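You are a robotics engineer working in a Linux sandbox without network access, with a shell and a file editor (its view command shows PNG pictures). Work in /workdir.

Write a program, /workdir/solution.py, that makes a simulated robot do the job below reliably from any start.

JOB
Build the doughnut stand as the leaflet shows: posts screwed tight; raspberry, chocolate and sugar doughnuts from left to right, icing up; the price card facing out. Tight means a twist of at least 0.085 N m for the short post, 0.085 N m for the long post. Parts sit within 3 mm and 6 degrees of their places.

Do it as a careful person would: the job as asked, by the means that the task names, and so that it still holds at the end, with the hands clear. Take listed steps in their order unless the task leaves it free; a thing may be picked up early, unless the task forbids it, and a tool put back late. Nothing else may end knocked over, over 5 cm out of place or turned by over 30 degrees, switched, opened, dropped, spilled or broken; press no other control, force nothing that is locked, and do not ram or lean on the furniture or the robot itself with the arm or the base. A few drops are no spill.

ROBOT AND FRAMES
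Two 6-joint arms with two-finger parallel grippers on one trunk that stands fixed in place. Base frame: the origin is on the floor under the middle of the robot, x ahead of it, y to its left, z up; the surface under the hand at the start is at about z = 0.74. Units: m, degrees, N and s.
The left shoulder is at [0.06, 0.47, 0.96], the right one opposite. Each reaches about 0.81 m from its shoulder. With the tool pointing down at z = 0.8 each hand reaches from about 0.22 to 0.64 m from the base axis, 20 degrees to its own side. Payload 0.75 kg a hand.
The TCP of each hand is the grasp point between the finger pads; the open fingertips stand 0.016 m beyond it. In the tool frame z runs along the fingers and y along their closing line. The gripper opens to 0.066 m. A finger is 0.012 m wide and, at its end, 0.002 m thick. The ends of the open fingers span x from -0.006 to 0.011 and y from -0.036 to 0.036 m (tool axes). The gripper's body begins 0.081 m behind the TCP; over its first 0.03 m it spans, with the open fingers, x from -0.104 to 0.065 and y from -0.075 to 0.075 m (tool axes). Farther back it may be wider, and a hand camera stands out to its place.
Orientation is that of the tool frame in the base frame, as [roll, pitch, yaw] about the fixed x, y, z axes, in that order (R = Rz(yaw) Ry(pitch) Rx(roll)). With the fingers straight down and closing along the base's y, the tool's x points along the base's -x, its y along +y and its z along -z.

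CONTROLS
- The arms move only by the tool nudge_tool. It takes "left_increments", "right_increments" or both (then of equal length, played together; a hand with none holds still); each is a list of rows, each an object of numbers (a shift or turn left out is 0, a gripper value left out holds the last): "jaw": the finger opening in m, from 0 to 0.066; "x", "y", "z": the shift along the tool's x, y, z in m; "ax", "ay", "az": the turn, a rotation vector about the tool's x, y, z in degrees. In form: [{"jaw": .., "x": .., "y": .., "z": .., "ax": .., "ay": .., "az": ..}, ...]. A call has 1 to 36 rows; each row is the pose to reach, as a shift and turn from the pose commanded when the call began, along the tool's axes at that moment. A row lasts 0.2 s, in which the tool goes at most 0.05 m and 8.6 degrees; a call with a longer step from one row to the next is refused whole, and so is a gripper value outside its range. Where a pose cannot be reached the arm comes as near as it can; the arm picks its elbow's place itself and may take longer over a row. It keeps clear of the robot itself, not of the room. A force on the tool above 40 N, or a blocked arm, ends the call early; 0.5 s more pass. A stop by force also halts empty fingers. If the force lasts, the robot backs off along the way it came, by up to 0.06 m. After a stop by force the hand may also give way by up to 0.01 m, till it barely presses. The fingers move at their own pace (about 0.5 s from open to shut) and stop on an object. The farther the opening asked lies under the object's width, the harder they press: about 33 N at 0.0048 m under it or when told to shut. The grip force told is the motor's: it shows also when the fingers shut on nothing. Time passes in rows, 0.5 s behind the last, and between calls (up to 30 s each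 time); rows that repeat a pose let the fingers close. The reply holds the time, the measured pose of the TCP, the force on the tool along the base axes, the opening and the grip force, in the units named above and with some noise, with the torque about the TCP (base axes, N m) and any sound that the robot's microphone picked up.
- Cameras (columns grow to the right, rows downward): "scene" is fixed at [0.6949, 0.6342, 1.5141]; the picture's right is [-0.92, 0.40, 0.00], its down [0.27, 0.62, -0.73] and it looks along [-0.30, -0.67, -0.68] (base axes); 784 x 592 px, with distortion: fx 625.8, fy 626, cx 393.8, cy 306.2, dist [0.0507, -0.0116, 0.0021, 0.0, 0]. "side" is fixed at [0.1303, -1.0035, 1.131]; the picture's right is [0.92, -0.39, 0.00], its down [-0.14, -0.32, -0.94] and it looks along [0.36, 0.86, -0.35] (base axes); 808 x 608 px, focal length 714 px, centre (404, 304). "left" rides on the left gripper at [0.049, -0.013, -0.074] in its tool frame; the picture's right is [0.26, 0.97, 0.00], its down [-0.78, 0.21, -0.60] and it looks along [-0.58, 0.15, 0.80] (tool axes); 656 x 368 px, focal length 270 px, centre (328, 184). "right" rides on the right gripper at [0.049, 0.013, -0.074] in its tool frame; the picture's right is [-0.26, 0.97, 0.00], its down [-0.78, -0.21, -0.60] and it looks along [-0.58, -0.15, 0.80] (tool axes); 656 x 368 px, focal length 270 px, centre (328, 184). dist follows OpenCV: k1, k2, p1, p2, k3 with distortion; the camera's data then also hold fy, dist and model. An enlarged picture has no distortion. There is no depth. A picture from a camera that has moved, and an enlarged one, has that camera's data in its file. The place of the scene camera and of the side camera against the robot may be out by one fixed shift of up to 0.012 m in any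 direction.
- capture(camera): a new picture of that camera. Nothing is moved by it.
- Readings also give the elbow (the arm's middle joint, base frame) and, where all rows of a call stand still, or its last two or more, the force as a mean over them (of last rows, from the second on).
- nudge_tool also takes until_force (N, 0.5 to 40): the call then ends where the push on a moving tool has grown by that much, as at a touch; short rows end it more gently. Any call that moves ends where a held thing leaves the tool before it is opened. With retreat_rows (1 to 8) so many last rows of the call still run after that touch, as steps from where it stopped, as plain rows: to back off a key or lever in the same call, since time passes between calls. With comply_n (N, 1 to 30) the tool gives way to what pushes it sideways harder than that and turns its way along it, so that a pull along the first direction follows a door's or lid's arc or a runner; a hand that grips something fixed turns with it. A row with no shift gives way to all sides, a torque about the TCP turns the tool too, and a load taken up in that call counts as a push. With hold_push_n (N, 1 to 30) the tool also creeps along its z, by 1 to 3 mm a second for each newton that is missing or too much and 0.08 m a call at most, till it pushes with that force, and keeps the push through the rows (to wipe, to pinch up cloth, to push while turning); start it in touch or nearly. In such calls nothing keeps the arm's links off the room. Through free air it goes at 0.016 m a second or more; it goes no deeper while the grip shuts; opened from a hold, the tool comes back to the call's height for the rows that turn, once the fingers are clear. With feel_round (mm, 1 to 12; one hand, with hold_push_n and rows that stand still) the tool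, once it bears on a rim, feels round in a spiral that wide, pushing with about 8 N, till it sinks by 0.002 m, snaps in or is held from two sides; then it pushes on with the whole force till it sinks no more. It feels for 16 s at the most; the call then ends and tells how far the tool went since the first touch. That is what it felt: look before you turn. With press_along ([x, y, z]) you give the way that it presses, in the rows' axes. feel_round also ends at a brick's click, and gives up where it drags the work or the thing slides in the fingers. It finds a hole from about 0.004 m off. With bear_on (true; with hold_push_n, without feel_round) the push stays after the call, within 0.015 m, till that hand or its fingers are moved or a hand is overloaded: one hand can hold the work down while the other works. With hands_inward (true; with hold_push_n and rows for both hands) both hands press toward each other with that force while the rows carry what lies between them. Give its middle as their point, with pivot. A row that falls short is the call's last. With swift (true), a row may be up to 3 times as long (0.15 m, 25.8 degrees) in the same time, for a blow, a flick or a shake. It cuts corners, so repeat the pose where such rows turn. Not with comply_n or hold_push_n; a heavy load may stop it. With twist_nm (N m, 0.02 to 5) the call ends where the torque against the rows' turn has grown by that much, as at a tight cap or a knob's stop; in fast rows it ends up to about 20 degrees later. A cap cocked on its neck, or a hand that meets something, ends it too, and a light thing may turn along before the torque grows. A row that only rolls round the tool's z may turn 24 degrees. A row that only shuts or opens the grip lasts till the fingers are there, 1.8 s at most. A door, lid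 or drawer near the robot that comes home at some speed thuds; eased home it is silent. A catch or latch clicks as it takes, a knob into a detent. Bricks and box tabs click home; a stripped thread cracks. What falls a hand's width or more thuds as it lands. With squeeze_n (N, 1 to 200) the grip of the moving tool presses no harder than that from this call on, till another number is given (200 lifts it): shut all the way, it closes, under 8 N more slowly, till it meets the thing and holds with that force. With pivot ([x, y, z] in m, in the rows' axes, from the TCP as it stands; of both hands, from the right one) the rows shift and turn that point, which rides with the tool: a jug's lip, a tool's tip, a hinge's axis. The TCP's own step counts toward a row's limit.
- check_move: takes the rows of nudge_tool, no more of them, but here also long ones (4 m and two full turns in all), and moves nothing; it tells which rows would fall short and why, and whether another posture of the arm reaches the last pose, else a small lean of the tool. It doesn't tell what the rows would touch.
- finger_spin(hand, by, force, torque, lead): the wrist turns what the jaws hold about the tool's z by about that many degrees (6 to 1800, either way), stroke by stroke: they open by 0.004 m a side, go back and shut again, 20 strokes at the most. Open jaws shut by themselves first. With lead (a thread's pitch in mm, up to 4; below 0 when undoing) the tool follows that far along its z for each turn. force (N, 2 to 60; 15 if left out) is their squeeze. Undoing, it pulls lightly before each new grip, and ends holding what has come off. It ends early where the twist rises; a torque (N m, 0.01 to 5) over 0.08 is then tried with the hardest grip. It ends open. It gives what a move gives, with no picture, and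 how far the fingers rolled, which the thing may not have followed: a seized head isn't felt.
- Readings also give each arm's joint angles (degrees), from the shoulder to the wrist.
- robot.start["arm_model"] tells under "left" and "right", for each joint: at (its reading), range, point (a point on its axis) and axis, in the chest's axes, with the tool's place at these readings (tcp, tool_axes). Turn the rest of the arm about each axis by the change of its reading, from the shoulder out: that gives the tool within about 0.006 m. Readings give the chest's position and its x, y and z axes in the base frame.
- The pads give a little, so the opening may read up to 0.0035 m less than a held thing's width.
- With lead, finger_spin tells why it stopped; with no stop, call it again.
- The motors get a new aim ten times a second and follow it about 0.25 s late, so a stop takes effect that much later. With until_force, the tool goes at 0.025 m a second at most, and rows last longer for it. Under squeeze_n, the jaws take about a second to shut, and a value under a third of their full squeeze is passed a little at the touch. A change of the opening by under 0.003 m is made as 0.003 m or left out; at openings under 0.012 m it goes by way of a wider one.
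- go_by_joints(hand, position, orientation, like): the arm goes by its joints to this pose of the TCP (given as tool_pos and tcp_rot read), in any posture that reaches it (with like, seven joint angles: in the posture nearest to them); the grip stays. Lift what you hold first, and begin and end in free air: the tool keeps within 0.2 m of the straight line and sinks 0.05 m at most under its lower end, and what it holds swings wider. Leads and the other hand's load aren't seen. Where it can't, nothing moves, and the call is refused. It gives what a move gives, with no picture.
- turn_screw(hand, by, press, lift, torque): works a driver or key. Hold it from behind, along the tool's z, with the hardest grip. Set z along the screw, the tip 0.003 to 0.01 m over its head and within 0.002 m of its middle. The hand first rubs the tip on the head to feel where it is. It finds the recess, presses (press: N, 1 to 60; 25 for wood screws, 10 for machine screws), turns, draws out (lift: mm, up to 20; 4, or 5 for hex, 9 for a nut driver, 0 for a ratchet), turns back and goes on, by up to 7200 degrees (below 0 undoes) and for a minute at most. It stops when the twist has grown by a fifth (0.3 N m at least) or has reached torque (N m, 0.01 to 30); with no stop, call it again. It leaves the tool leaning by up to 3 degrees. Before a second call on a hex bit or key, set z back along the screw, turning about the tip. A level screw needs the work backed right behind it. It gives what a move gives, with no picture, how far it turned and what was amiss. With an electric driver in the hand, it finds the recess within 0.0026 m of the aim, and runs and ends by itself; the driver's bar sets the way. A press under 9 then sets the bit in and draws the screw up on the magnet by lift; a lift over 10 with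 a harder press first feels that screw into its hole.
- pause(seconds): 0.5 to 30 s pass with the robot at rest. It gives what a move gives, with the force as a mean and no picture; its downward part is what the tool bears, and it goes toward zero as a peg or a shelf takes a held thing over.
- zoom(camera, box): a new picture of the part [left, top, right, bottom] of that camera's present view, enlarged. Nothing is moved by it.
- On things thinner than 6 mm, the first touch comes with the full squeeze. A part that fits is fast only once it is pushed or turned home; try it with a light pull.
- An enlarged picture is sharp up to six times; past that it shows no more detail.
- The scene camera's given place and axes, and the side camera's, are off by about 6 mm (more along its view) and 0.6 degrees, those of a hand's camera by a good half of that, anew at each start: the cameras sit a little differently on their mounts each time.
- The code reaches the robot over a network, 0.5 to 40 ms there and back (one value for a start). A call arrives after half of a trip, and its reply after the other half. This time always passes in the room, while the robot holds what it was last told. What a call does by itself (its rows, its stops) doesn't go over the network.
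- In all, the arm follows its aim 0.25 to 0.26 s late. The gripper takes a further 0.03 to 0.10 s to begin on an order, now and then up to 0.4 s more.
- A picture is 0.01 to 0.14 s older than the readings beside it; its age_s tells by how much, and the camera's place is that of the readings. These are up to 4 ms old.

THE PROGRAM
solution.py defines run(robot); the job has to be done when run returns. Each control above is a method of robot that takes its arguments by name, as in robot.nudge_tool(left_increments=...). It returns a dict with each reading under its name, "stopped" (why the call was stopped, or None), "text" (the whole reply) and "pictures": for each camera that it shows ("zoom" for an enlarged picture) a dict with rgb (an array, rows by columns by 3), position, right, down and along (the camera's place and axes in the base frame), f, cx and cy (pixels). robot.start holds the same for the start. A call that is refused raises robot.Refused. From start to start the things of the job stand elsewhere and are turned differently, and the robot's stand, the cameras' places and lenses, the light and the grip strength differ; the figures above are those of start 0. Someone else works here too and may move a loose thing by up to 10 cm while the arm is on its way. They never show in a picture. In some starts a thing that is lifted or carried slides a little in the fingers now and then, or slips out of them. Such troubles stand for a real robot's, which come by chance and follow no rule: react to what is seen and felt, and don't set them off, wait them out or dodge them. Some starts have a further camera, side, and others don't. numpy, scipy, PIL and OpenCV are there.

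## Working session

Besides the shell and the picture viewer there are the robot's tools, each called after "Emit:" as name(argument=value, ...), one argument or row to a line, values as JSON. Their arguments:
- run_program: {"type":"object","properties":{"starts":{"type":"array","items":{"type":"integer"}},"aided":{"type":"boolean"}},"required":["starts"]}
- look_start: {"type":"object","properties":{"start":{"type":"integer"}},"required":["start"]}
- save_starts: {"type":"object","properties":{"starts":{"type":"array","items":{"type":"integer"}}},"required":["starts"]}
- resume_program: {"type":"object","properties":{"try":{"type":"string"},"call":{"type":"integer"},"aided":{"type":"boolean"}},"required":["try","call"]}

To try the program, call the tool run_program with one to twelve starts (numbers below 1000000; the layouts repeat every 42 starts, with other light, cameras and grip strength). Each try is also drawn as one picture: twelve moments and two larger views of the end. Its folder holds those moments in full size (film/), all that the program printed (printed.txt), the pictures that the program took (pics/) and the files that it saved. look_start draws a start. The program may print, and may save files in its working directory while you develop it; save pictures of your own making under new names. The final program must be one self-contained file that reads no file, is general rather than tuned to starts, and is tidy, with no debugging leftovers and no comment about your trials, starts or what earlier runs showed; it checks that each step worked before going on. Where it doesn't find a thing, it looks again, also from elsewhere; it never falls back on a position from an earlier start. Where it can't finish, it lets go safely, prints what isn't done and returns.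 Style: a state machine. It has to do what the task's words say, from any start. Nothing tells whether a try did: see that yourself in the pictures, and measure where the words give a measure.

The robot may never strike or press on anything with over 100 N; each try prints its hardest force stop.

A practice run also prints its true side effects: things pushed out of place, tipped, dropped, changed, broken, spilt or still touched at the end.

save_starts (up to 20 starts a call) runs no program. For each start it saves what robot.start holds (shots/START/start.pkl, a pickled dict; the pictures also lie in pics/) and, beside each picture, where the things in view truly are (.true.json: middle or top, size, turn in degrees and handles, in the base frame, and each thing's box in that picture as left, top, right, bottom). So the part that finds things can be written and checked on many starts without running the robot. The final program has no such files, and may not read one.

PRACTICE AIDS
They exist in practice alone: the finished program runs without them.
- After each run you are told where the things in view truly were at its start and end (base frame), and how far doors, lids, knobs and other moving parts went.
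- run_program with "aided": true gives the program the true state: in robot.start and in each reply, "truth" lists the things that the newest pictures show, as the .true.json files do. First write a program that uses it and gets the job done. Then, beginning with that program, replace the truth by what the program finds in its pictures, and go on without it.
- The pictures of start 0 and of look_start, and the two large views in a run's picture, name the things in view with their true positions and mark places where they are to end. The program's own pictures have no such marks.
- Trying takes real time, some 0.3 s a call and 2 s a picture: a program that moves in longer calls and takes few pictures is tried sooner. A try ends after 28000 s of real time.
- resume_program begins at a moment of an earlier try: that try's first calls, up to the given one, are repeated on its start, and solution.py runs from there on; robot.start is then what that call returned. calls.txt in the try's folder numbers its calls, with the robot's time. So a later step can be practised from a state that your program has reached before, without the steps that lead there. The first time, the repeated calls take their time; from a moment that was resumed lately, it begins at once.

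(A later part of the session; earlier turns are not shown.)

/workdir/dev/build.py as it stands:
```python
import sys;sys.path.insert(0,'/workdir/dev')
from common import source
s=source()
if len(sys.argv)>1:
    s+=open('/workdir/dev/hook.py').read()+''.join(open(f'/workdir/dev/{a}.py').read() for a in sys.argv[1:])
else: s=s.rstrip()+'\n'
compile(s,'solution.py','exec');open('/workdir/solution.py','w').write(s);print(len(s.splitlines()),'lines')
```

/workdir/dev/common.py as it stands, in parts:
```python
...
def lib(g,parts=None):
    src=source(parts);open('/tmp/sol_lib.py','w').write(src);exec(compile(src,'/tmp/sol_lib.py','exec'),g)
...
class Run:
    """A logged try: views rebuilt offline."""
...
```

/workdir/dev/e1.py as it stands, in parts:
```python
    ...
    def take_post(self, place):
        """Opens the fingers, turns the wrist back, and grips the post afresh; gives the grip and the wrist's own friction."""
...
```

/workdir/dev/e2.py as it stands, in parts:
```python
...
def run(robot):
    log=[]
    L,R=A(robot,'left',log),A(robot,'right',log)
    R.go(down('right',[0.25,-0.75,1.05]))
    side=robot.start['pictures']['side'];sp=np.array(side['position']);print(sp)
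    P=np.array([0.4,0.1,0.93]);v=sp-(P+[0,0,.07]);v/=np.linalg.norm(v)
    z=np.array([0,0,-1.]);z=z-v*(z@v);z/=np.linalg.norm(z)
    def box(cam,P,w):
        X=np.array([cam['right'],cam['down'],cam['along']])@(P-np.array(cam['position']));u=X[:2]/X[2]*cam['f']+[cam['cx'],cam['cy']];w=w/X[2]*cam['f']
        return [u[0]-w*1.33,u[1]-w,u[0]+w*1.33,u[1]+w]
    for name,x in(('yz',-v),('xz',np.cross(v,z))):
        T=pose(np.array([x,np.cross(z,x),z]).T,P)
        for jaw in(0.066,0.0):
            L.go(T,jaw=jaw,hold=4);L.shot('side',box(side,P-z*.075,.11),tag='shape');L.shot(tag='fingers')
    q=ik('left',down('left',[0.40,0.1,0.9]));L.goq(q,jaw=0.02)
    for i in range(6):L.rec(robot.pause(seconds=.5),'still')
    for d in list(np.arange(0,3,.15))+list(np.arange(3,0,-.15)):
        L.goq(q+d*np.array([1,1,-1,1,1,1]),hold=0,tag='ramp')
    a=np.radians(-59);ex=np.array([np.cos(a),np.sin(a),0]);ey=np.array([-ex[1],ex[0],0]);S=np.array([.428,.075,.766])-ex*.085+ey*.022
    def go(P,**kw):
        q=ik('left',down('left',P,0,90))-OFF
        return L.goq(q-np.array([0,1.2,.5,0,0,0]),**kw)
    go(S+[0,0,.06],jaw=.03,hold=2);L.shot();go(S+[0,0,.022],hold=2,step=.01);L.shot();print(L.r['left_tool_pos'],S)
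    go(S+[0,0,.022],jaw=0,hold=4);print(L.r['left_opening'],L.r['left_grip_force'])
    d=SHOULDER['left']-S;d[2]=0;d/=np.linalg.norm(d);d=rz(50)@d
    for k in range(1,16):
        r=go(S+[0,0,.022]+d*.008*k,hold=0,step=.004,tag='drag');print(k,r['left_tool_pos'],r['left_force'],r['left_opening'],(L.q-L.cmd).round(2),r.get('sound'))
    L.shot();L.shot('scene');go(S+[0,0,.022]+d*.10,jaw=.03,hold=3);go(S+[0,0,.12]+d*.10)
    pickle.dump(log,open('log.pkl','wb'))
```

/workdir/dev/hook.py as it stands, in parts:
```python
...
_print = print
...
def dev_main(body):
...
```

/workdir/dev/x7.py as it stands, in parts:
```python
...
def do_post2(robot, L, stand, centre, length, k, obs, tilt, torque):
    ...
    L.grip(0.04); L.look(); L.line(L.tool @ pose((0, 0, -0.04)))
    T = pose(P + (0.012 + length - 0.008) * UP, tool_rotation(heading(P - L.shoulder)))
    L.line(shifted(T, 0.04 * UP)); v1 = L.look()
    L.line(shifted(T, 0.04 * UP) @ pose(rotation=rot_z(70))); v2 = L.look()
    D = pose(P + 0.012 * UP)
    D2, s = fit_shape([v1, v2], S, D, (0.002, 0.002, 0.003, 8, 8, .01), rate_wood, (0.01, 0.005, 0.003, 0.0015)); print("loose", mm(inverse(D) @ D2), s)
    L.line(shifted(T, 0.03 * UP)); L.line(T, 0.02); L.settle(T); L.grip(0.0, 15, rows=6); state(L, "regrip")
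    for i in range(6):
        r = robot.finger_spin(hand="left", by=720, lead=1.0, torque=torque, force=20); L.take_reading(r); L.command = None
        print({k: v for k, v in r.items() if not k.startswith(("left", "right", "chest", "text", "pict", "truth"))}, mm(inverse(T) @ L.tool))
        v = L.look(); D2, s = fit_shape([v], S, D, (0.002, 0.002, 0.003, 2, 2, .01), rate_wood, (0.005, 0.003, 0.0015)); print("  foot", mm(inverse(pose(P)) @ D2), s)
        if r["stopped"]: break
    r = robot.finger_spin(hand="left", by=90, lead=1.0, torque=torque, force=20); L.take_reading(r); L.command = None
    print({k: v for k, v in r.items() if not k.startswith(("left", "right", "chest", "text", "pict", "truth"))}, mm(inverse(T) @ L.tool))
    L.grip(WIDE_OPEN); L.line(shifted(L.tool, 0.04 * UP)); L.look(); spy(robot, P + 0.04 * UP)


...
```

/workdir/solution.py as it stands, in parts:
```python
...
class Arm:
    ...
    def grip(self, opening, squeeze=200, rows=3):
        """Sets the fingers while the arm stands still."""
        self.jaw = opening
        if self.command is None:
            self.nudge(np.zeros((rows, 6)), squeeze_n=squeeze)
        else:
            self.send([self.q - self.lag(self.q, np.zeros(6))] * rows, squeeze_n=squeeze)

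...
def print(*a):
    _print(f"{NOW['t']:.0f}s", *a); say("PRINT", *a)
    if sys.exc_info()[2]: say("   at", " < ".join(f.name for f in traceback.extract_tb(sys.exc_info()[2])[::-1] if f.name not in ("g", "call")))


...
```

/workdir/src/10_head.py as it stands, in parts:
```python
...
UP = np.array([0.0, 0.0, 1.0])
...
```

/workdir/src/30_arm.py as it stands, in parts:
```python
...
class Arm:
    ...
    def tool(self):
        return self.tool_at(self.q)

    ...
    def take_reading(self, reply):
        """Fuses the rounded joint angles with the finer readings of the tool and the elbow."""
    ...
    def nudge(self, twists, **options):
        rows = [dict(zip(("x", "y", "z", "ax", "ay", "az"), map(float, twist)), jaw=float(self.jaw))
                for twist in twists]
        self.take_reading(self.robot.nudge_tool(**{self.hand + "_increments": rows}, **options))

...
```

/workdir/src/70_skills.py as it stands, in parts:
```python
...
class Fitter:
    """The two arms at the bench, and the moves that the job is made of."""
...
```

Emit:
run_program(
  starts=[1,21,4],
)

```text
start 1: the program ran to its end; ended at 1028 s after 674 calls; force stops 0; side effects: mini raspberry is still touched; picture: runs/022_start1/film.png
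truly, at the start (base frame, m): marble stand base middle [0.503, 0.043, 0.762], turned 23.0 degrees; price card middle [0.327, 0.292, 0.775], turned -88.0 degrees; slate disc middle [0.625, 0.501, 0.744], turned 104.0 degrees; mini raspberry doughnut middle [0.463, -0.232, 0.756], turned 83.0 degrees; mini raspberry doughnut middle [0.631, -0.254, 0.756], turned 150.0 degrees; mini raspberry doughnut middle [0.316, -0.388, 0.75], turned -130.0 degrees; slate disc middle [0.452, 0.312, 0.744], turned -10.0 degrees; mini chocolate doughnut middle [0.36, -0.23, 0.756], turned 58.0 degrees; mini chocolate doughnut middle [0.593, -0.148, 0.756], turned 17.0 degrees; mini chocolate doughnut middle [0.536, -0.327, 0.756], turned 58.0 degrees; mini chocolate doughnut middle [0.474, -0.148, 0.756], turned 125.0 degrees; slate disc middle [0.491, 0.494, 0.744], turned 158.0 degrees; mini sugar doughnut middle [0.426, -0.363, 0.755], turned -155.0 degrees; mini sugar doughnut middle [0.747, -0.386, 0.75], turned -167.0 degrees; mini sugar doughnut middle [0.547, -0.243, 0.756], turned -34.0 degrees; short post middle [0.632, 0.339, 0.79], turned -99.0 degrees
truly, at the end (base frame, m): marble stand base middle [0.441, 0.13, 0.762], turned 22.0 degrees; price card middle [0.327, 0.292, 0.775], turned -88.0 degrees; slate disc middle [0.511, 0.183, 0.772], turned -14.0 degrees; mini raspberry doughnut middle [0.463, -0.232, 0.756], turned 83.0 degrees; mini raspberry doughnut middle [0.259, -0.567, 1.042], turned 106.0 degrees; mini raspberry doughnut middle [0.316, -0.388, 0.75], turned -130.0 degrees; slate disc middle [0.432, 0.151, 0.772], turned -67.0 degrees; mini chocolate doughnut middle [0.36, -0.23, 0.756], turned 58.0 degrees; mini chocolate doughnut middle [0.593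, -0.148, 0.756], turned 17.0 degrees; mini chocolate doughnut middle [0.536, -0.327, 0.756], turned 58.0 degrees; mini chocolate doughnut middle [0.474, -0.148, 0.756], turned 125.0 degrees; slate disc middle [0.353, 0.118, 0.772], turned 100.0 degrees; mini sugar doughnut middle [0.426, -0.363, 0.755], turned -155.0 degrees; mini sugar doughnut middle [0.747, -0.386, 0.75], turned -167.0 degrees; mini sugar doughnut middle [0.547, -0.243, 0.756], turned -34.0 degrees; short post middle [0.354, 0.118, 0.819], turned -156.0 degrees
1005s Setback in DOUGHNUTS: there is no room to fit the raspberry
1016s Setback in DOUGHNUTS: there is no room to fit the raspberry
1018s Setback in RECOVER: a pose is out of the right arm's reach
1020s Setback in RECOVER: a pose is out of the right arm's reach
1021s Setback in RECOVER: a pose is out of the right arm's reach
calls 674 t 1027.8 views 70 cpu 36

start 21: the program ran to its end; ended at 1634 s after 1064 calls; force stops 0; side effects: none; picture: runs/022_start21/film.png
truly, at the start (base frame, m): marble stand base middle [0.414, 0.036, 0.762], turned 47.0 degrees; price card middle [0.334, 0.344, 0.775], turned -95.0 degrees; slate disc middle [0.362, 0.461, 0.744], turned -149.0 degrees; mini raspberry doughnut middle [0.38, -0.286, 0.756], turned 94.0 degrees; mini raspberry doughnut middle [0.585, -0.253, 0.756], turned 114.0 degrees; mini raspberry doughnut middle [0.3, -0.419, 0.756], turned -170.0 degrees; slate disc middle [0.62, 0.248, 0.744], turned -28.0 degrees; mini chocolate doughnut middle [0.279, -0.269, 0.756], turned 67.0 degrees; mini chocolate doughnut middle [0.459, -0.195, 0.756], turned 2.0 degrees; mini chocolate doughnut middle [0.47, -0.365, 0.756], turned 69.0 degrees; mini chocolate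 doughnut middle [0.374, -0.201, 0.756], turned 136.0 degrees; slate disc middle [0.614, 0.134, 0.744], turned -12.0 degrees; mini sugar doughnut middle [0.385, -0.371, 0.756], turned -157.0 degrees; mini sugar doughnut middle [0.667, -0.386, 0.75], turned 16.0 degrees; mini sugar doughnut middle [0.465, -0.28, 0.756], turned -23.0 degrees; short post middle [0.49, 0.337, 0.79], turned -73.0 degrees
truly, at the end (base frame, m): marble stand base middle [0.388, 0.074, 0.762], turned 47.0 degrees; price card middle [0.334, 0.344, 0.775], turned -95.0 degrees; slate disc middle [0.313, 0.028, 0.772], turned 177.0 degrees; mini raspberry doughnut middle [0.311, 0.027, 0.787], turned 106.0 degrees; mini raspberry doughnut middle [0.311, 0.027, 0.808], turned -114.0 degrees; mini raspberry doughnut middle [0.314, 0.025, 0.829], turned -101.0 degrees; slate disc middle [0.372, 0.089, 0.772], turned -32.0 degrees; mini chocolate doughnut middle [0.371, 0.092, 0.829], turned 56.0 degrees; mini chocolate doughnut middle [0.374, 0.091, 0.787], turned 24.0 degrees; mini chocolate doughnut middle [0.372, 0.089, 0.85], turned 127.0 degrees; mini chocolate doughnut middle [0.372, 0.085, 0.808], turned 163.0 degrees; slate disc middle [0.43, 0.151, 0.772], turned -68.0 degrees; mini sugar doughnut middle [0.385, -0.371, 0.756], turned -157.0 degrees; mini sugar doughnut middle [0.667, -0.386, 0.75], turned 16.0 degrees; mini sugar doughnut middle [0.465, -0.28, 0.756], turned -23.0 degrees; short post middle [0.43, 0.15, 0.819], turned -141.0 degrees
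1236s Setback in DOUGHNUTS: there is no room to fit the chocolate
1384s Setback in DOUGHNUTS: the left arm was stopped: stopped in row 9 (left hand): the held thing left the tool; the commanded pose is now the measured one
1504s Setback in DOUGHNUTS: no chocolate is in sight
1560s Setback in DOUGHNUTS: no chocolate is in sight
1626s Setback in SURVEY: the card's holder is not in sight
calls 1064 t 1633.5 views 175 cpu 78

start 4: the program ran to its end; ended at 3043 s after 2050 calls; force stops 0; side effects: none; picture: runs/022_start4/film.png
truly, at the start (base frame, m): marble stand base middle [0.398, 0.118, 0.762], turned -8.0 degrees; price card middle [0.398, 0.327, 0.775], turned -99.0 degrees; slate disc middle [0.337, 0.52, 0.744], turned 61.0 degrees; mini raspberry doughnut middle [0.407, -0.163, 0.756], turned 100.0 degrees; mini raspberry doughnut middle [0.574, -0.134, 0.756], turned 167.0 degrees; mini raspberry doughnut middle [0.346, -0.304, 0.756], turned -8.0 degrees; slate disc middle [0.496, 0.269, 0.744], turned 90.0 degrees; mini chocolate doughnut middle [0.323, -0.178, 0.756], turned -59.0 degrees; mini chocolate doughnut middle [0.476, -0.065, 0.756], turned 8.0 degrees; mini chocolate doughnut middle [0.505, -0.233, 0.756], turned 75.0 degrees; mini chocolate doughnut middle [0.392, -0.08, 0.756], turned 142.0 degrees; slate disc middle [0.445, 0.595, 0.744], turned 3.0 degrees; mini sugar doughnut middle [0.421, -0.247, 0.756], turned -151.0 degrees; mini sugar doughnut middle [0.52, -0.43, 0.75], turned -168.0 degrees; mini sugar doughnut middle [0.491, -0.149, 0.756], turned -17.0 degrees; short post middle [0.665, 0.334, 0.79], turned -124.0 degrees
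truly, at the end (base frame, m): marble stand base middle [0.393, 0.12, 0.762], turned -7.0 degrees; price card middle [0.398, 0.327, 0.775], turned -99.0 degrees; slate disc middle [0.311, 0.152, 0.772], turned 4.0 degrees; mini raspberry doughnut middle [0.407, -0.163, 0.756], turned 100.0 degrees; mini raspberry doughnut middle [0.574, -0.134, 0.756], turned 167.0 degrees; mini raspberry doughnut middle [0.346, -0.304, 0.756], turned -8.0 degrees; slate disc middle [0.48, 0.132, 0.772], turned -27.0 degrees; mini chocolate doughnut middle [0.323, -0.178, 0.756], turned -59.0 degrees; mini chocolate doughnut middle [0.476, -0.065, 0.756], turned 8.0 degrees; mini chocolate doughnut middle [0.505, -0.233, 0.756], turned 75.0 degrees; mini chocolate doughnut middle [0.392, -0.08, 0.756], turned 142.0 degrees; slate disc middle [0.395, 0.142, 0.772], turned -125.0 degrees; mini sugar doughnut middle [0.421, -0.247, 0.756], turned -151.0 degrees; mini sugar doughnut middle [0.52, -0.43, 0.75], turned -168.0 degrees; mini sugar doughnut middle [0.491, -0.149, 0.756], turned -17.0 degrees; short post middle [0.43, 0.105, 0.78], turned 117.0 degrees
797s Setback in POSTS: the post does not come tight
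1313s Setback in POSTS: the post does not come tight
1832s Setback in POSTS: the post does not come tight
2327s Setback in POSTS: the post does not come tight
3038s Setback in POSTS: a short post is not where it was
calls 2050 t 3043.3 views 152 cpu 60
```

```bash
cd /workdir; awk '/tighten/{f=1} f' runs/022_start21/trace.txt | awk '/roll/{printf "%s ", $6; r=1; next} {if(r)print ""; r=0; print}' | cut -c1-200 | head -150
```

```text
324s c218 v55 tighten 1
326s c220 v56    veins 101 [-0.   0.3 -0.2 -0. ]
326s c220 v56    fit long post  [-0.7  2.3  1.7  1.2  0.1 -0. ] s0.95
0.02 0.05 0.04 0.05 0.03 0.02 0.00 0.03 0.03 0.02 0.06 0.06 0.07 0.06 0.05 0.03 0.05 0.05 0.05 0.03 0.06 0.04 0.05 0.03 0.02 0.08 0.06 0.02 0.03 0.07 0.04 0.06 0.07 0.06 0.06 0.15 0.06 0.10 0.19 -0.00
487s c320 v56 pick left short post [506.1 278.3 746.7] tilt 0 az -30
497s c324 v58    fit short post  [ 0.5  0.1  2.7  0.3 -0.4 -0. ] s1.00
498s c326 v59    fit short post  [-0.   0.1 -0.3  0.1  0.1 -0. ] s1.00
504s c330 v59    picked True 0.0126 28.6
504s c330 v59 stand_post 0
509s c332 v60    veins 46 [ 0.1  0.2  0.1 -0. ]
509s c332 v60    fit short post held [-0.2 -1.   1.1 -0.5 -0.2 -0. ] s0.97
518s c341 v60    press 2.1 of 8.0 [-1.3 -1.1]
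520s c344 v60    play 0.4
524s c347 v60 tighten 0
526s c349 v61    veins 53 [-0.  -0.  -0.1 -0.1]
526s c349 v61    fit short post  [-1.1  1.9  1.7  1.4  0.4 -0. ] s0.99
0.06 0.06 0.07 0.06 0.04 0.08 0.09 0.05 0.01 0.05 0.00 0.02 0.03 0.04 0.08 0.05 0.07 0.06 0.05 0.06 0.01 0.03 0.06 0.07 0.08 0.05 0.09 0.10 0.08 0.04 0.08 0.05 0.04 0.06 0.02 0.05 0.11 0.05 0.12 0.02 
898s c597 v61 pick left short post [489.2 335.9 746.7] tilt 0 az -20
906s c601 v63    fit short post  [ 0.3 -0.4  2.7  0.2 -0.1 -0. ] s0.84
907s c603 v64    fit short post  [-0.3 -0.2  0.3 -0.1  0.1 -0. ] s0.85
914s c607 v64    picked True 0.0126 28.9
914s c607 v64 stand_post 2
916s c609 v65    veins 24 [-0.5 -0.7  0.   0.3]
916s c609 v65    fit short post held [-0.1 -2.2  0.1 -0.7 -0.3 -0. ] s1.00
926s c621 v65    press -1.4 of 8.0 [ 2.1 -1.6]
929s c624 v66    veins 33 [-0.3 -0.8  0.2  0.3]
929s c624 v66    fit short post held [-0.9 -0.9 -0.3 -1.   0.8 -0. ] s1.00
935s c631 v66    press -1.0 of 8.0 [ 1.2 -1.3]
938s c634 v67    veins 31 [-0.5 -0.8  0.1  0.3]
938s c634 v67    fit short post held [-0.3 -0.4  0.2 -0.2  0.2 -0. ] s1.00
943s c638 v67    press -1.3 of 8.0 [ 1.1 -1.2]
946s c641 v68    veins 29 [-0.5 -1.   0.4  0.3]
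946s c641 v68    fit short post held [-1.  -1.3  0.3 -0.9  0.7 -0. ] s1.00
952s c648 v68    press 3.1 of 8.0 [-1.1  0.6]
955s c651 v68    play 0.1
958s c654 v68 tighten 2
960s c656 v69    veins 39 [-0.4 -1.  -0.2  0.2]
960s c656 v69    fit short post  [-0.   2.1  1.2  1.8 -0.1 -0. ] s1.00
0.03 0.03 0.06 0.08 0.05 0.04 0.07 0.09 0.02 0.10 0.04 0.04 0.08 0.04 0.06 0.07 0.05 0.03 0.05 0.04 0.08 0.03 0.08 0.07 0.07 0.07 0.02 0.06 0.03 0.07 0.04 0.07 0.05 0.09 0.12 0.02 0.11 0.09 0.12 0.20 
1130s c754 v69 pick right raspberry [ 380. -284.  746.] tilt 0 az 50
1140s c757 v70    fit raspberry  [-2.5 -1.9  1.8 -1.7  1.  -0. ] s0.87
1142s c759 v71    fit raspberry  [-0.4 -0.3  0.3 -0.8  0.7 -0. ] s0.85
1149s c764 v72    fit raspberry held [ 0.3  1.  -2.7  7.   1.6  0. ] s0.82
1149s c764 v72    picked True 0.0508 1.3
1149s c764 v72 thread_ring 0
1153s c766 v73    veins 44 [-0.8 -1.6 -0.4  0.1]
1153s c766 v73    fit raspberry held [-1.  -1.7  2.5 -1.2  3.3 -0. ] s0.70
1162s c772 v74 pick right raspberry [ 584. -256.  746.] tilt 0 az 20
1168s c774 v75    fit raspberry  [-1.6  2.4  1.7 -1.2 -0.  -0. ] s0.82
1170s c776 v76    fit raspberry  [ 0.   0.  -0.3 -0.6  0.3 -0. ] s0.80
1178s c782 v77    fit raspberry held [ 2.5 -0.2 -4.   4.7 -5.1  0. ] s0.75
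1178s c782 v77    picked True 0.0491 4.0
1178s c782 v77 thread_ring 0
1184s c784 v78    veins 62 [-0.8 -2.5 -0.4  0.2]
1184s c784 v78    fit raspberry held [ 1.2  1.  -2.8  2.9 -1.  -0. ] s0.55
1193s c792 v79 pick right raspberry [ 296.  -420.   744.9] tilt 0 az 10
1199s c794 v80    fit raspberry  [ 1.6  0.5  1.4  4.6  0.7 -0. ] s0.73
1200s c796 v81    fit raspberry  [-0.5  0.8  1.3  5.   1.9 -0. ] s0.82
1208s c801 v82    fit raspberry held [ 2.3  2.  -3.7 14.3 -3.8  0. ] s0.88
1208s c801 v82    picked True 0.0467 3.3
1208s c801 v82 thread_ring 0
1213s c803 v83    veins 29 [-0.8 -1.5 -0.4  0.2]
1213s c803 v83    fit raspberry held [ 0.4  0.3  0.3  2.9 -2.   0. ] s0.60
1221s c810 v84 pick right chocolate [ 456. -196.  746.] tilt 20 az 50
1227s c812 v85    fit chocolate  [ 0.1 -0.8  3.1 -1.3  1.4  0. ] s0.79
1229s c814 v86    fit chocolate  [-0.6 -0.7  0.6  0.4  1.1  0. ] s0.75
1236s c819 v87    fit chocolate held [ 5.   4.1 -4.8  6.2 -3.2  0. ] s0.71
1236s c819 v87    picked True 0.0488 3.8
1236s c819 v87 thread_ring 1
1236s c819 v87 PRINT Setback in DOUGHNUTS: there is no room to fit the chocolate
1236s c819 v87    at hover_over < thread_ring < doughnuts < work
1239s c821 v87 find_base
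1247s c825 v89    veins 25 [ 0.6 -0.3 -0.4  0.2]
1247s c825 v89 thread_ring 1
1251s c827 v90    veins 47 [-0.5 -0.4 -1.1 -0.1]
1251s c827 v90    fit chocolate held [ 0.8 -0.1  0.1  3.9 -5.2 -0. ] s0.57
1259s c833 v91 ferry
1267s c835 v92 pick right chocolate [ 372. -204.  746.] tilt 0 az 40
1269s c837 v93    fit chocolate  [ 0.8  1.6  2.5 -0.7  0.  -0. ] s0.70
1270s c839 v94    fit chocolate  [-0.6 -0.4  0.7 -0.8  0.6  0. ] s0.72
1278s c844 v95    fit chocolate held [ 4.5  1.7 -5.7  1.5 -3.4 -0. ] s0.59
1278s c844 v95    picked True 0.0478 5.0
1278s c844 v95 set_down [ 276. -120.  740.]
1284s c848 v95    press -0.5 of 0.0 [-0.   0.7]
1286s c850 v95 pick left chocolate [ 276.  -119.3  740. ] tilt 10 az -70
1300s c853 v96    fit chocolate  [-4.1  0.1  2.   1.2  1.8 -0. ] s0.67
1302s c855 v97    fit chocolate  [-0.1  1.7  1.8 -0.2  1.8  0. ] s0.70
1309s c860 v98    fit chocolate held [ 1.3 -0.8 -2.5 -3.9  3.6 -0. ] s0.84
1309s c860 v98    picked True 0.051 2.0
1309s c860 v98 thread_ring 1
1313s c862 v99    veins 42 [ 0.4  0.2 -0.3 -0.2]
1313s c862 v99    fit chocolate held [ 0.4 -2.1 -1.6 -2.2  1.9 -0. ] s0.72
1322s c868 v100 ferry
1334s c871 v101 pick right chocolate [ 276. -272.  746.] tilt 0 az 40
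1336s c873 v102    fit chocolate  [ 1.5  1.4  0.8  0.7 -0.3  0. ] s0.65
1338s c875 v103    fit chocolate  [ 0.1 -0.4 -0.3  0.3 -1.3 -0. ] s0.59
1345s c880 v104    fit chocolate held [ 2.4  0.8 -2.3  1.8 -2.3 -0. ] s0.65
1345s c880 v104    picked True 0.0502 2.9
1345s c880 v104 set_down [ 276. -120.  740.]
1351s c884 v104    press -0.1 of 0.0 [0.6 0.5]
1354s c886 v104 pick left chocolate [ 276.6 -119.5  740. ] tilt 20 az -70
1367s c889 v105    fit chocolate  [-1.9  0.5  1.8 -2.6 -0.3  0. ] s0.62
1368s c891 v106    fit chocolate  [ 0.2 -0.6 -1.2 -0.9 -0.2  0. ] s0.66
1376s c896 v107    fit chocolate held [ 0.4 -5.2 -3.9 -5.3 -3.   0. ] s0.65
1376s c896 v107    picked True 0.0473 4.4
1376s c896 v107 thread_ring 1
1379s c898 v108    veins 52 [-0.1 -0.  -0.5 -0.2]
1379s c898 v108    fit chocolate held [ 1.8 -2.6 -1.9 -1.1  2.8  0. ] s0.56
1384s c900 v108 STOP stopped in row 9 (left hand): the held thing left the tool; the commanded pose is now the measured one
1384s c900 v108 PRINT Setback in DOUGHNUTS: the left arm was stopped: stopped in row 9 (left hand): the held thing left the tool; the commanded pose is now the measured one
1384s c900 v108    at check_stop < send < follow < line < thread_ring < doughnuts < work
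1389s c904 v108 survey
1439s c941 v126 find_base
1443s c943 v127    veins 87 [ 1.9  0.2 -1.  -0.1]
1443s c943 v127 bench {'disc': 0, 'card': 1, 'raspberry': 0, 'chocolate': 1, 'sugar': 3, 'short post': 0, 'long post': 0} [None, None, None] base [385.7  72.6] 46
1443s c943 v127 ferry
1449s c945 v128 pick right chocolate [ 468. -368.  746.] tilt 0 az 10
1452s c947 v129    fit chocolate  [-0.3  1.5  2.7  1.3 -0.6 -0. ] s0.60
1453s c949 v130    fit chocolate  [-0.8  0.2  1.   1.2  0.9 -0. ] s0.67
1460s c954 v131    fit chocolate held [ 2.4 -1.5 -3.6  3.1 -4.2 -0. ] s0.74
1460s c954 v131    picked True 0.0498 2.9
1460s c954 v131 set_down [ 276. -120.  740.]
1467s c958 v131    press 0.0 of 0.0 [-0.9 -0.5]
1470s c960 v131 pick left chocolate [ 275.1 -120.5  740. ] tilt 20 az -70
1483s c963 v132    fit chocolate  [-0.9  1.6  1.4 -2.1 -0.6  0. ] s0.69
1484s c965 v133    fit chocolate  [-0.8 -0.4 -0.5 -2.6 -0.8  0. ] s0.59
1492s c970 v134    fit chocolate held [-0.7 -3.5 -3.8 -4.8  4.5 -0. ] s0.82
1492s c970 v134    picked True 0.0508 1.7
1492s c970 v134 thread_ring 1
1496s c972 v135    veins 46 [0.2 0.3 0.1 0. ]
1496s c972 v135    fit chocolate held [ 0.3 -1.3 -0.6  0.3  1.2  0. ] s0.65
1504s c978 v136 PRINT Setback in DOUGHNUTS: no chocolate is in sight
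1504s c978 v136    at fetch < doughnuts < work
1508s c981 v136 survey
1557s c1018 v154 find_base
1560s c1020 v155    veins 83 [ 1.4  0.  -1.6  0. ]
1560s c1020 v155 bench {'disc': 0, 'card': 1, 'raspberry': 0, 'chocolate': 0, 'sugar': 3, 'short post': 0, 'long post': 0} [None, None, None] base [385.9  72.8] 46
1560s c1020 v155 PRINT Setback in DOUGHNUTS: no chocolate is in sight
1560s c1020 v155    at fetch < doughnuts < work
1567s c1023 v155 survey
1622s c1061 v173 find_base
1626s c1063 v174    veins 88 [ 1.5  0.  -1.2 -0. ]
1626s c1063 v174 PRINT Setback in SURVEY: the card's holder is not in sight
1626s c1063 v174    at read_holder < read < survey < survey < work
```

View /workdir/runs/022_start21/film.png

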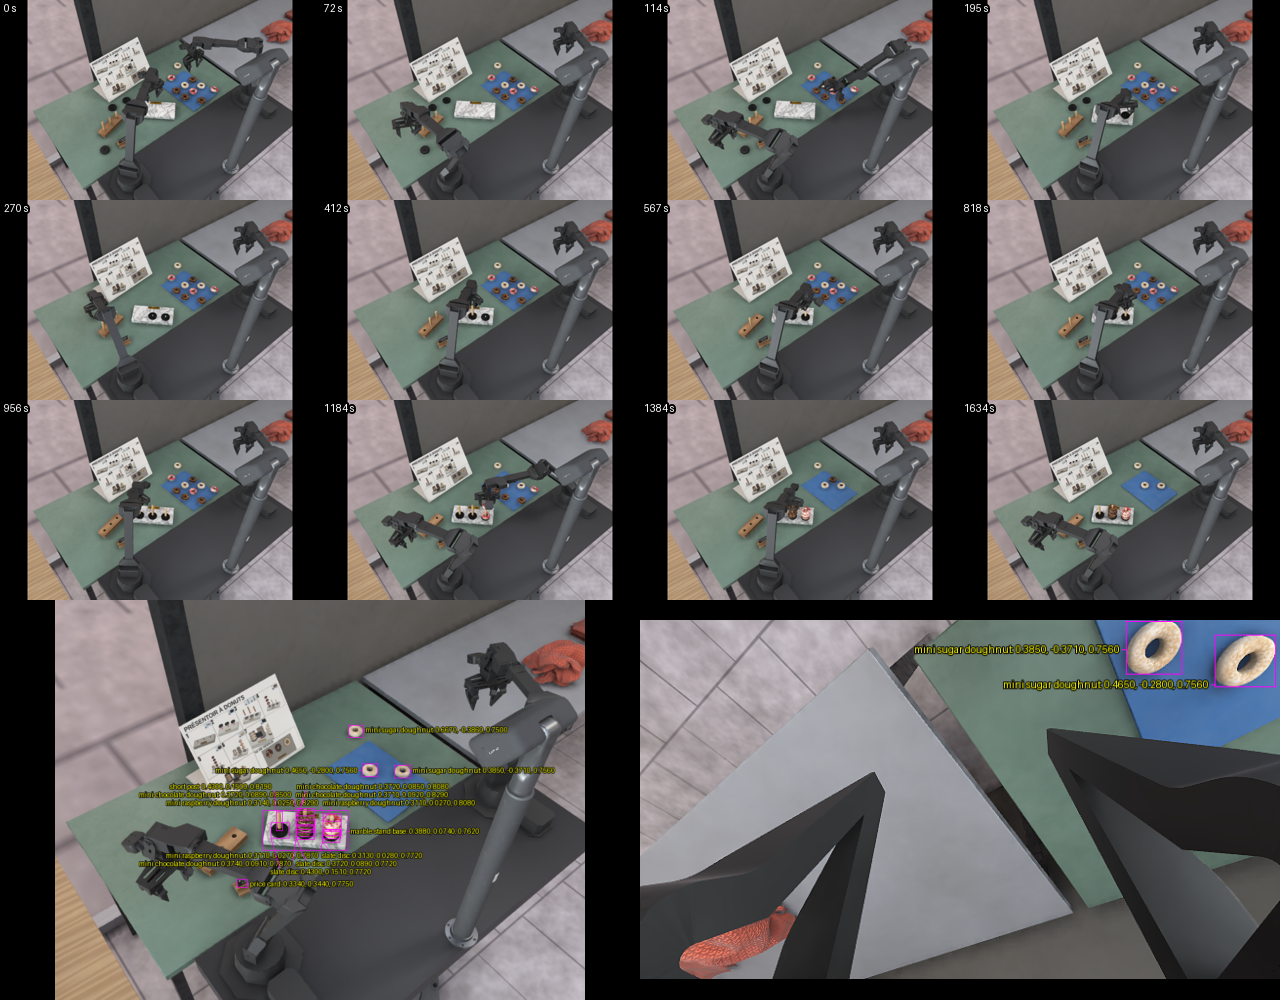

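```bash
cd /workdir && cat > dev/rolls.sh <<'EOF'
awk '/tighten/{print ""; print $0} /roll 10 /{printf " |%d:", $6*100} /roll 50 /{printf " %d", $6*100; g=$NF} /PRINT/{print ""; print $0, "grip", g}' $1/trace.txt
EOF
for r in runs/022_start21 runs/022_start1; do sh dev/rolls.sh $r | grep -v "Setback in [DRS]" | cut -c1-900; done; sh dev/rolls.sh runs/022_start4 | head -7 | cut -c1-1000; grep -n "stand_post" -A7 runs/022_start4/trace.txt | grep -v roll| head -30
```

```text
324s c218 v55 tighten 1
 |2: 5 |4: 5 3 2 0 3 3 |2: 6 6 7 6 5 |3: 5 5 5 3 6 4 |5: 3 2 8 6 2 3 |7: 4 6 7 6 6 15 |6: 10 19 |0: 15 |8: 18
524s c347 v60 tighten 0
 |6: 6 7 6 4 8 9 |5: 1 5 0 2 3 4 |8: 5 7 6 5 6 1 |3: 6 7 8 5 9 10 |8: 4 8 5 4 6 2 |5: 11 |5: 12 |2: 11 12 |4: 7 11 |3: 11 16 |1: 11 11 |1: 13 |5: 8 16 |5: 12 12 |4: 15 |6: 15 |7: 11 13 |5: 13 11 11 13 17 |2: 6 10 |2: 12 14 |4: 8 7 |2: 12 11 |2: 12 14 |7: 13 |3: 9 16
958s c654 v68 tighten 2
 |3: 3 6 8 5 4 7 |9: 2 10 4 4 8 4 |6: 7 5 3 5 4 8 |3: 8 7 7 7 2 6 |3: 7 4 7 5 9 12 |2: 11 9 12 20 |6: 13 |3: 14 |7: 14 |1: 13





355s c243 v53 tighten 1
 |0: 5 9 11 |6: 5 11 7 7 |7: 8 6 10 8 |2: 3 7 9 |8: 6 8 8 |2: 6 6 9 |8: 5 7 9 6 5 |4: 7 10 8 |4: 5 10 |9: 12 14 |2: 20 |3: 11 12 14 |5: 17 |4: 15 |0: 20
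616s c417 v58 tighten 0
 |5: 5 9 8 |6: 5 8 11 |7: 11 10 6 9 |4: 11 9 11 |5: 6 10 7 |4: 3 7 |8: 2 9 6 7 |5: 7 9 6 |5: 7 7 7 |5: 9 15 |5: 11 15 |8: 15
833s c561 v63 tighten 2
 |4: 7 14 10 12 5 6 |2: 3 10 7 -1 |5: 7 8 9 8 7 4 |4: 3 6 11 7 8 5 |4: 7 6 7 6 6 8 |10: 15 |2: 18 |8: 22 |4: 16





337s c243 v53 tighten 1
 |1: 9 8 4 5 5 8 |2: 4 |4: 6 10 |6: 7 5 |6: 8 3 4 5 4 5 |5: 3 |6: 8 |5: 7 8 |6: 3 8 8 11 4 3 |9: 7 7 13 8 9 17 |7: 14 |7: 10 13 12 9 12 11 |2: 11 |5: 9 |5: 11 17 |6: 10 13 13 8 9 12 |4: 10 13 10 7 |5: 13 15 |7: 7 16 |4: 12 12 9 |6: 8 15 |8: 9 15 |9: 4 13 16 |7: 10 11 14 10 13 16 |6: 10 17 |4: 11 10 16 |2: 12 11 14 |0: 10 10 16 |4: 13 12 12 4 |2: 11 13 16
797s c532 v54 PRINT Setback in POSTS: the post does not come tight grip 22.1

797s c532 v54    at tighten < posts < work

53:314s c219 v52 stand_post 1
54-318s c221 v53    veins 21 [-0.1 -0.3  0.1  0.1]
55-318s c221 v53    fit long post held [-0.9  1.7 -0.  -0.5 -0.2 -0. ] s0.99
56-332s c237 v53    press 4.7 of 8.0 [2.1 0.6]
57-334s c240 v53    play 0.9
58-337s c243 v53 tighten 1
59-340s c245 v54    veins 71 [-0.   0.2  0.3 -0. ]
60-340s c245 v54    fit long post  [ 0.   0.9  2.1  1.3  0.2 -0. ] s0.93
--
562:2478s c1639 v137 stand_post 0
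563-2482s c1641 v138    veins 39 [-0.2  0.2 -0.4  0.1]
564-2482s c1641 v138    fit short post held [-0.5 -0.5 -0.7 -0.2  0.4 -0. ] s1.00
565-2489s c1648 v138    press 3.3 of 8.0 [1.  0.8]
566-2492s c1651 v138    play 0.2
567-2495s c1654 v138 tighten 0
568-2497s c1656 v139    veins 67 [-0.3  0.1 -0.3  0.1]
569-2497s c1656 v139    fit short post  [-2.2  0.7  2.   0.8  1.2 -0. ] s0.99
--
681:2918s c1922 v142 stand_post 2
682-2923s c1924 v143    veins 37 [-2.   0.7  0.5  0.3]
683-2923s c1924 v143    fit short post held [-0.3 -1.  -2.4 -1.7 -0.2  0. ] s0.94
684-2931s c1933 v143    press 1.5 of 8.0 [ 1.3 -1.2]
685-2934s c1936 v143    play 4.0
686-2936s c1939 v144    veins 47 [-1.7  0.6  0.7  0.4]
687-2936s c1939 v144    fit short post held [ 1.4 -0.9  0.4 -0.5 -1.   0. ] s1.00
688-2942s c1945 v144    press 1.2 of 8.0 [0.1 0.1]
```

```bash
cd /workdir/dev && grep -n "roll" ../runs/022_start4/trace.txt | sed -n 44,52p; python3 - <<'EOF'
from common import *
lib(globals())
for name in('009','016'):
    import re
    p=sorted(glob.glob(f'/workdir/runs/{name}*'))[-1]
    print(name,[l.strip()[:150] for l in open(p+'/solution.py') if 'finger_spin' in l])
r=Run('022_start4',globals())
for c in r.calls:
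    if 335<c['n']<346:print(c['n'],c['name'],c['reply'].get('left_opening'),c['reply'].get('left_grip_force'),c['kw'].get('squeeze_n'))
print([ (c['n'],c['reply']['left_grip_force'],c['reply']['left_opening'],c['kw'].get('squeeze_n')) for c in r.calls if c['kw'].get('squeeze_n')][:14])
print(repr(r.arms['left'].errors.round(6).tolist()))
EOF
```

```text
104:507s c349 v54    roll 10 0.07 [402.8 138.3 873.6] 0.1
105:512s c352 v54    roll 50 0.14 [405.4 140.2 873.2] 21.4
106:517s c356 v54    roll 10 0.07 [401.8 136.9 873.9] 0.1
107:522s c360 v54    roll 50 0.10 [403.9 138.1 873.6] 22.1
108:524s c361 v54    roll 50 0.13 [402.  137.6 873.3] 22.1
109:526s c362 v54    roll 50 0.12 [402.9 138.7 872.5] 21.8
110:528s c363 v54    roll 50 0.09 [403.8 138.9 872.5] 22.3
111:530s c364 v54    roll 50 0.12 [404.  137.9 872.4] 22.0
112:532s c365 v54    roll 50 0.11 [402.2 138.1 872. ] 22.3
009 ['r = robot.finger_spin(hand="left", by=720, lead=1.0, torque=0.13, force=20); L.take_reading(r); L.command = None']
016 ['r = robot.finger_spin(hand="left", by=720, lead=1.0, torque=torque, force=20); L.take_reading(r); L.command = None', 'r = robot.finger_spin(hand="left", by=720, lead=1.0, torque=torque, force=20); L.take_reading(r); L.command = None', 'r = robot.finger_spin(hand="left", by=90, lead=1.0, torque=torque, force=20); L.take_reading(r); L.command = None']
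336 nudge_tool 0.0296 0.1 None
337 nudge_tool 0.0296 0.0 None
338 nudge_tool 0.0296 0.1 None
339 nudge_tool 0.0123 22.2 30
340 nudge_tool 0.0123 21.9 None
341 nudge_tool 0.0127 21.9 None
342 nudge_tool 0.0127 22.2 None
343 nudge_tool 0.0127 21.7 None
344 nudge_tool 0.0127 22.4 None
345 nudge_tool 0.0127 21.9 None
[(83, 22.2, 0.0562, 200), (99, 0.0, 0.066, 200), (108, 21.7, 0.0554, 200), (124, 0.0, 0.066, 200), (135, 21.3, 0.056, 200), (205, 0.0, 0.0659, 200), (218, 22.0, 0.0126, 200), (242, 0.2, 0.0255, 200), (247, 0.1, 0.0306, 200), (250, 22.2, 0.0127, 30), (258, 0.0, 0.0298, 200), (262, 22.3, 0.0127, 30), (265, 0.0, 0.0296, 200), (271, 22.2, 0.0127, 30)]
[-1.376749, -0.400458, 0.16778, 4.157625, -0.799487, 0.052838, 0.013179, -0.024458, -0.144292, -0.003017, -0.001822, -0.003429, 0.218184, 0.070371, 0.087791]
```

```bash
cd /workdir/dev && cat > xtq.py <<'EOF'

def body(robot):
    start = dict(robot.start)
    start["pictures"] = {h: robot.capture(camera=h)["pictures"][h] for h in ("left", "right")}
    robot.start = start
    f = Fitter(robot); arm = f.arm
    arm.errors = np.array([-1.376749, -0.400458, 0.16778, 4.157625, -0.799487, 0.052838, 0.013179, -0.024458, -0.144292, -0.003017, -0.001822, -0.003429, 0.218184, 0.070371, 0.087791])
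    place0 = np.array([0.4027, 0.1380, 0.8737])
    def trial(place, pace, T, total=60):
        f.take_post(place)
        n = int(total / pace)
        arm.nudge([(0, 0, 0, 0, 0, pace * (k + 1)) for k in range(n)], twist_nm=T)
        st = arm.reply["stopped"]; arm.command = None
        return (st.split()[3] if st else "-") + "/%.0f" % (100 * arm.reply["left_torque"][2])
    for dz in (0, -12, 8):
        place = place0 + dz * 0.001 * UP
        for pace in (20, 5):
            _print("dz", dz, "pace", pace, [(T, trial(place, pace, T)) for T in (0.03, 0.05, 0.07, 0.09, 0.11)], arm.opening)
    for T in (0.085, 0.10, 0.12, 0.15):
        f.take_post(place0)
        r = robot.finger_spin(hand="left", by=120, torque=T, force=60, lead=1.0); arm.take_reading(r); arm.command = None
        _print("spin", T, r["stopped"], r.get("fingers rolled"), r.get("strokes"), r["left_torque"], (arm.tool[:3, 3] - place0) * 1e3)
    _print(r["text"][:600])
run = dev_main(body)
EOF
cd .. && python3 dev/build.py xtq
```

```text
2133 lines
```

Emit:
resume_program(
  try="022_start4",
  call=356,
)

```text
start 4: the program ran to its end; ended at 1021 s after 257 calls; force stops 0; side effects: none; picture: runs/023_start4/film.png
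truly, at the start (base frame, m): marble stand base middle [0.398, 0.118, 0.762], turned -8.0 degrees; price card middle [0.398, 0.327, 0.775], turned -99.0 degrees; slate disc middle [0.337, 0.52, 0.744], turned 61.0 degrees; mini raspberry doughnut middle [0.407, -0.163, 0.756], turned 100.0 degrees; mini raspberry doughnut middle [0.574, -0.134, 0.756], turned 167.0 degrees; mini raspberry doughnut middle [0.346, -0.304, 0.756], turned -8.0 degrees; slate disc middle [0.496, 0.269, 0.744], turned 90.0 degrees; mini chocolate doughnut middle [0.323, -0.178, 0.756], turned -59.0 degrees; mini chocolate doughnut middle [0.476, -0.065, 0.756], turned 8.0 degrees; mini chocolate doughnut middle [0.505, -0.233, 0.756], turned 75.0 degrees; mini chocolate doughnut middle [0.392, -0.08, 0.756], turned 142.0 degrees; slate disc middle [0.445, 0.595, 0.744], turned 3.0 degrees; mini sugar doughnut middle [0.421, -0.247, 0.756], turned -151.0 degrees; mini sugar doughnut middle [0.52, -0.43, 0.75], turned -168.0 degrees; mini sugar doughnut middle [0.491, -0.149, 0.756], turned -17.0 degrees; short post middle [0.665, 0.334, 0.79], turned -124.0 degrees
truly, at the end (base frame, m): marble stand base middle [0.397, 0.119, 0.762], turned -8.0 degrees; price card middle [0.398, 0.327, 0.775], turned -99.0 degrees; slate disc middle [0.315, 0.151, 0.772], turned 4.0 degrees; mini raspberry doughnut middle [0.407, -0.163, 0.756], turned 100.0 degrees; mini raspberry doughnut middle [0.574, -0.134, 0.756], turned 167.0 degrees; mini raspberry doughnut middle [0.346, -0.304, 0.756], turned -8.0 degrees; slate disc middle [0.483, 0.129, 0.772], turned -28.0 degrees; mini chocolate doughnut middle [0.323, -0.178, 0.756], turned -59.0 degrees; mini chocolate doughnut middle [0.476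, -0.065, 0.756], turned 8.0 degrees; mini chocolate doughnut middle [0.505, -0.233, 0.756], turned 75.0 degrees; mini chocolate doughnut middle [0.392, -0.08, 0.756], turned 142.0 degrees; slate disc middle [0.399, 0.141, 0.772], turned -124.0 degrees; mini sugar doughnut middle [0.421, -0.247, 0.756], turned -151.0 degrees; mini sugar doughnut middle [0.52, -0.43, 0.75], turned -168.0 degrees; mini sugar doughnut middle [0.491, -0.149, 0.756], turned -17.0 degrees; short post middle [0.665, 0.333, 0.79], turned -124.0 degrees
dz 0 pace 20 [(0.03, '3/-4'), (0.05, '3/-10'), (0.07, '-/12'), (0.09, '-/16'), (0.11, '-/15')] 0.0127
dz 0 pace 5 [(0.03, '3/-14'), (0.05, '3/-15'), (0.07, '3/-11'), (0.09, '4/-12'), (0.11, '-/15')] 0.0127
dz -12 pace 20 [(0.03, '3/-4'), (0.05, '3/-9'), (0.07, '3/0'), (0.09, '-/10'), (0.11, '-/14')] 0.0127
dz -12 pace 5 [(0.03, '3/-14'), (0.05, '3/-13'), (0.07, '3/-13'), (0.09, '-/14'), (0.11, '-/11')] 0.0127
dz 8 pace 20 [(0.03, '3/-4'), (0.05, '3/-10'), (0.07, '3/-6'), (0.09, '3/-16'), (0.11, '-/14')] 0.0127
dz 8 pace 5 [(0.03, '3/-11'), (0.05, '3/-13'), (0.07, '8/-8'), (0.09, '-/16'), (0.11, '-/15')] 0.0127
spin 0.085 the twist at the wrist rose to the torque asked for 26.0 2 [0.02, 0.0, -0.02] [  2.    1.8 -15.2]
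spin 0.1 the twist at the wrist rose to the torque asked for 21.0 2 [-0.02, -0.04, 0.01] [ 0.2 -0.9 -1.2]
spin 0.12 None 120.0 3 [0.05, -0.01, 0.02] [-7.   7.8 -9. ]
spin 0.15 the twist at the wrist rose to the torque asked for 25.0 2 [0.04, 0.02, 0.03] [  2.7   1.1 -16.6]
t: 1020.6
left_tool_pos: [0.4052, 0.1419, 0.8559]
left_tcp_rot: [176.4, 4.6, -155.2]
left_force: [-0.2, -0.8, 0.0]
left_mean force: [0.29, -0.42, -0.08]
left_torque: [0.04, 0.02, 0.03]
left_opening: 0.0659
left_grip_force: 0.0
left_joint angles: [45.8, 32.3, 0.0, 82.8, -6.0, 66.9, 73.2]
left_elbow: [0.2069, 0.3189, 1.1819]
right_tool_pos: [0.2583, -0.5621, 1.0482]
right_tcp_rot: [176.4, 0.4, 163.0]
right_force: [-0.5, -0.3, 1.1]
right_mean force: [0.23, 0.04, 0.03]
right_torque: [-0.01, -0.01, 0.0]
right_opening: 0.066
right_grip_force: 0.1
right_joint angles: [-28.2, -26.5, 0.0, 117.9, 3.6, 8
calls 257 t 1020.6 views 0 cpu 1
```

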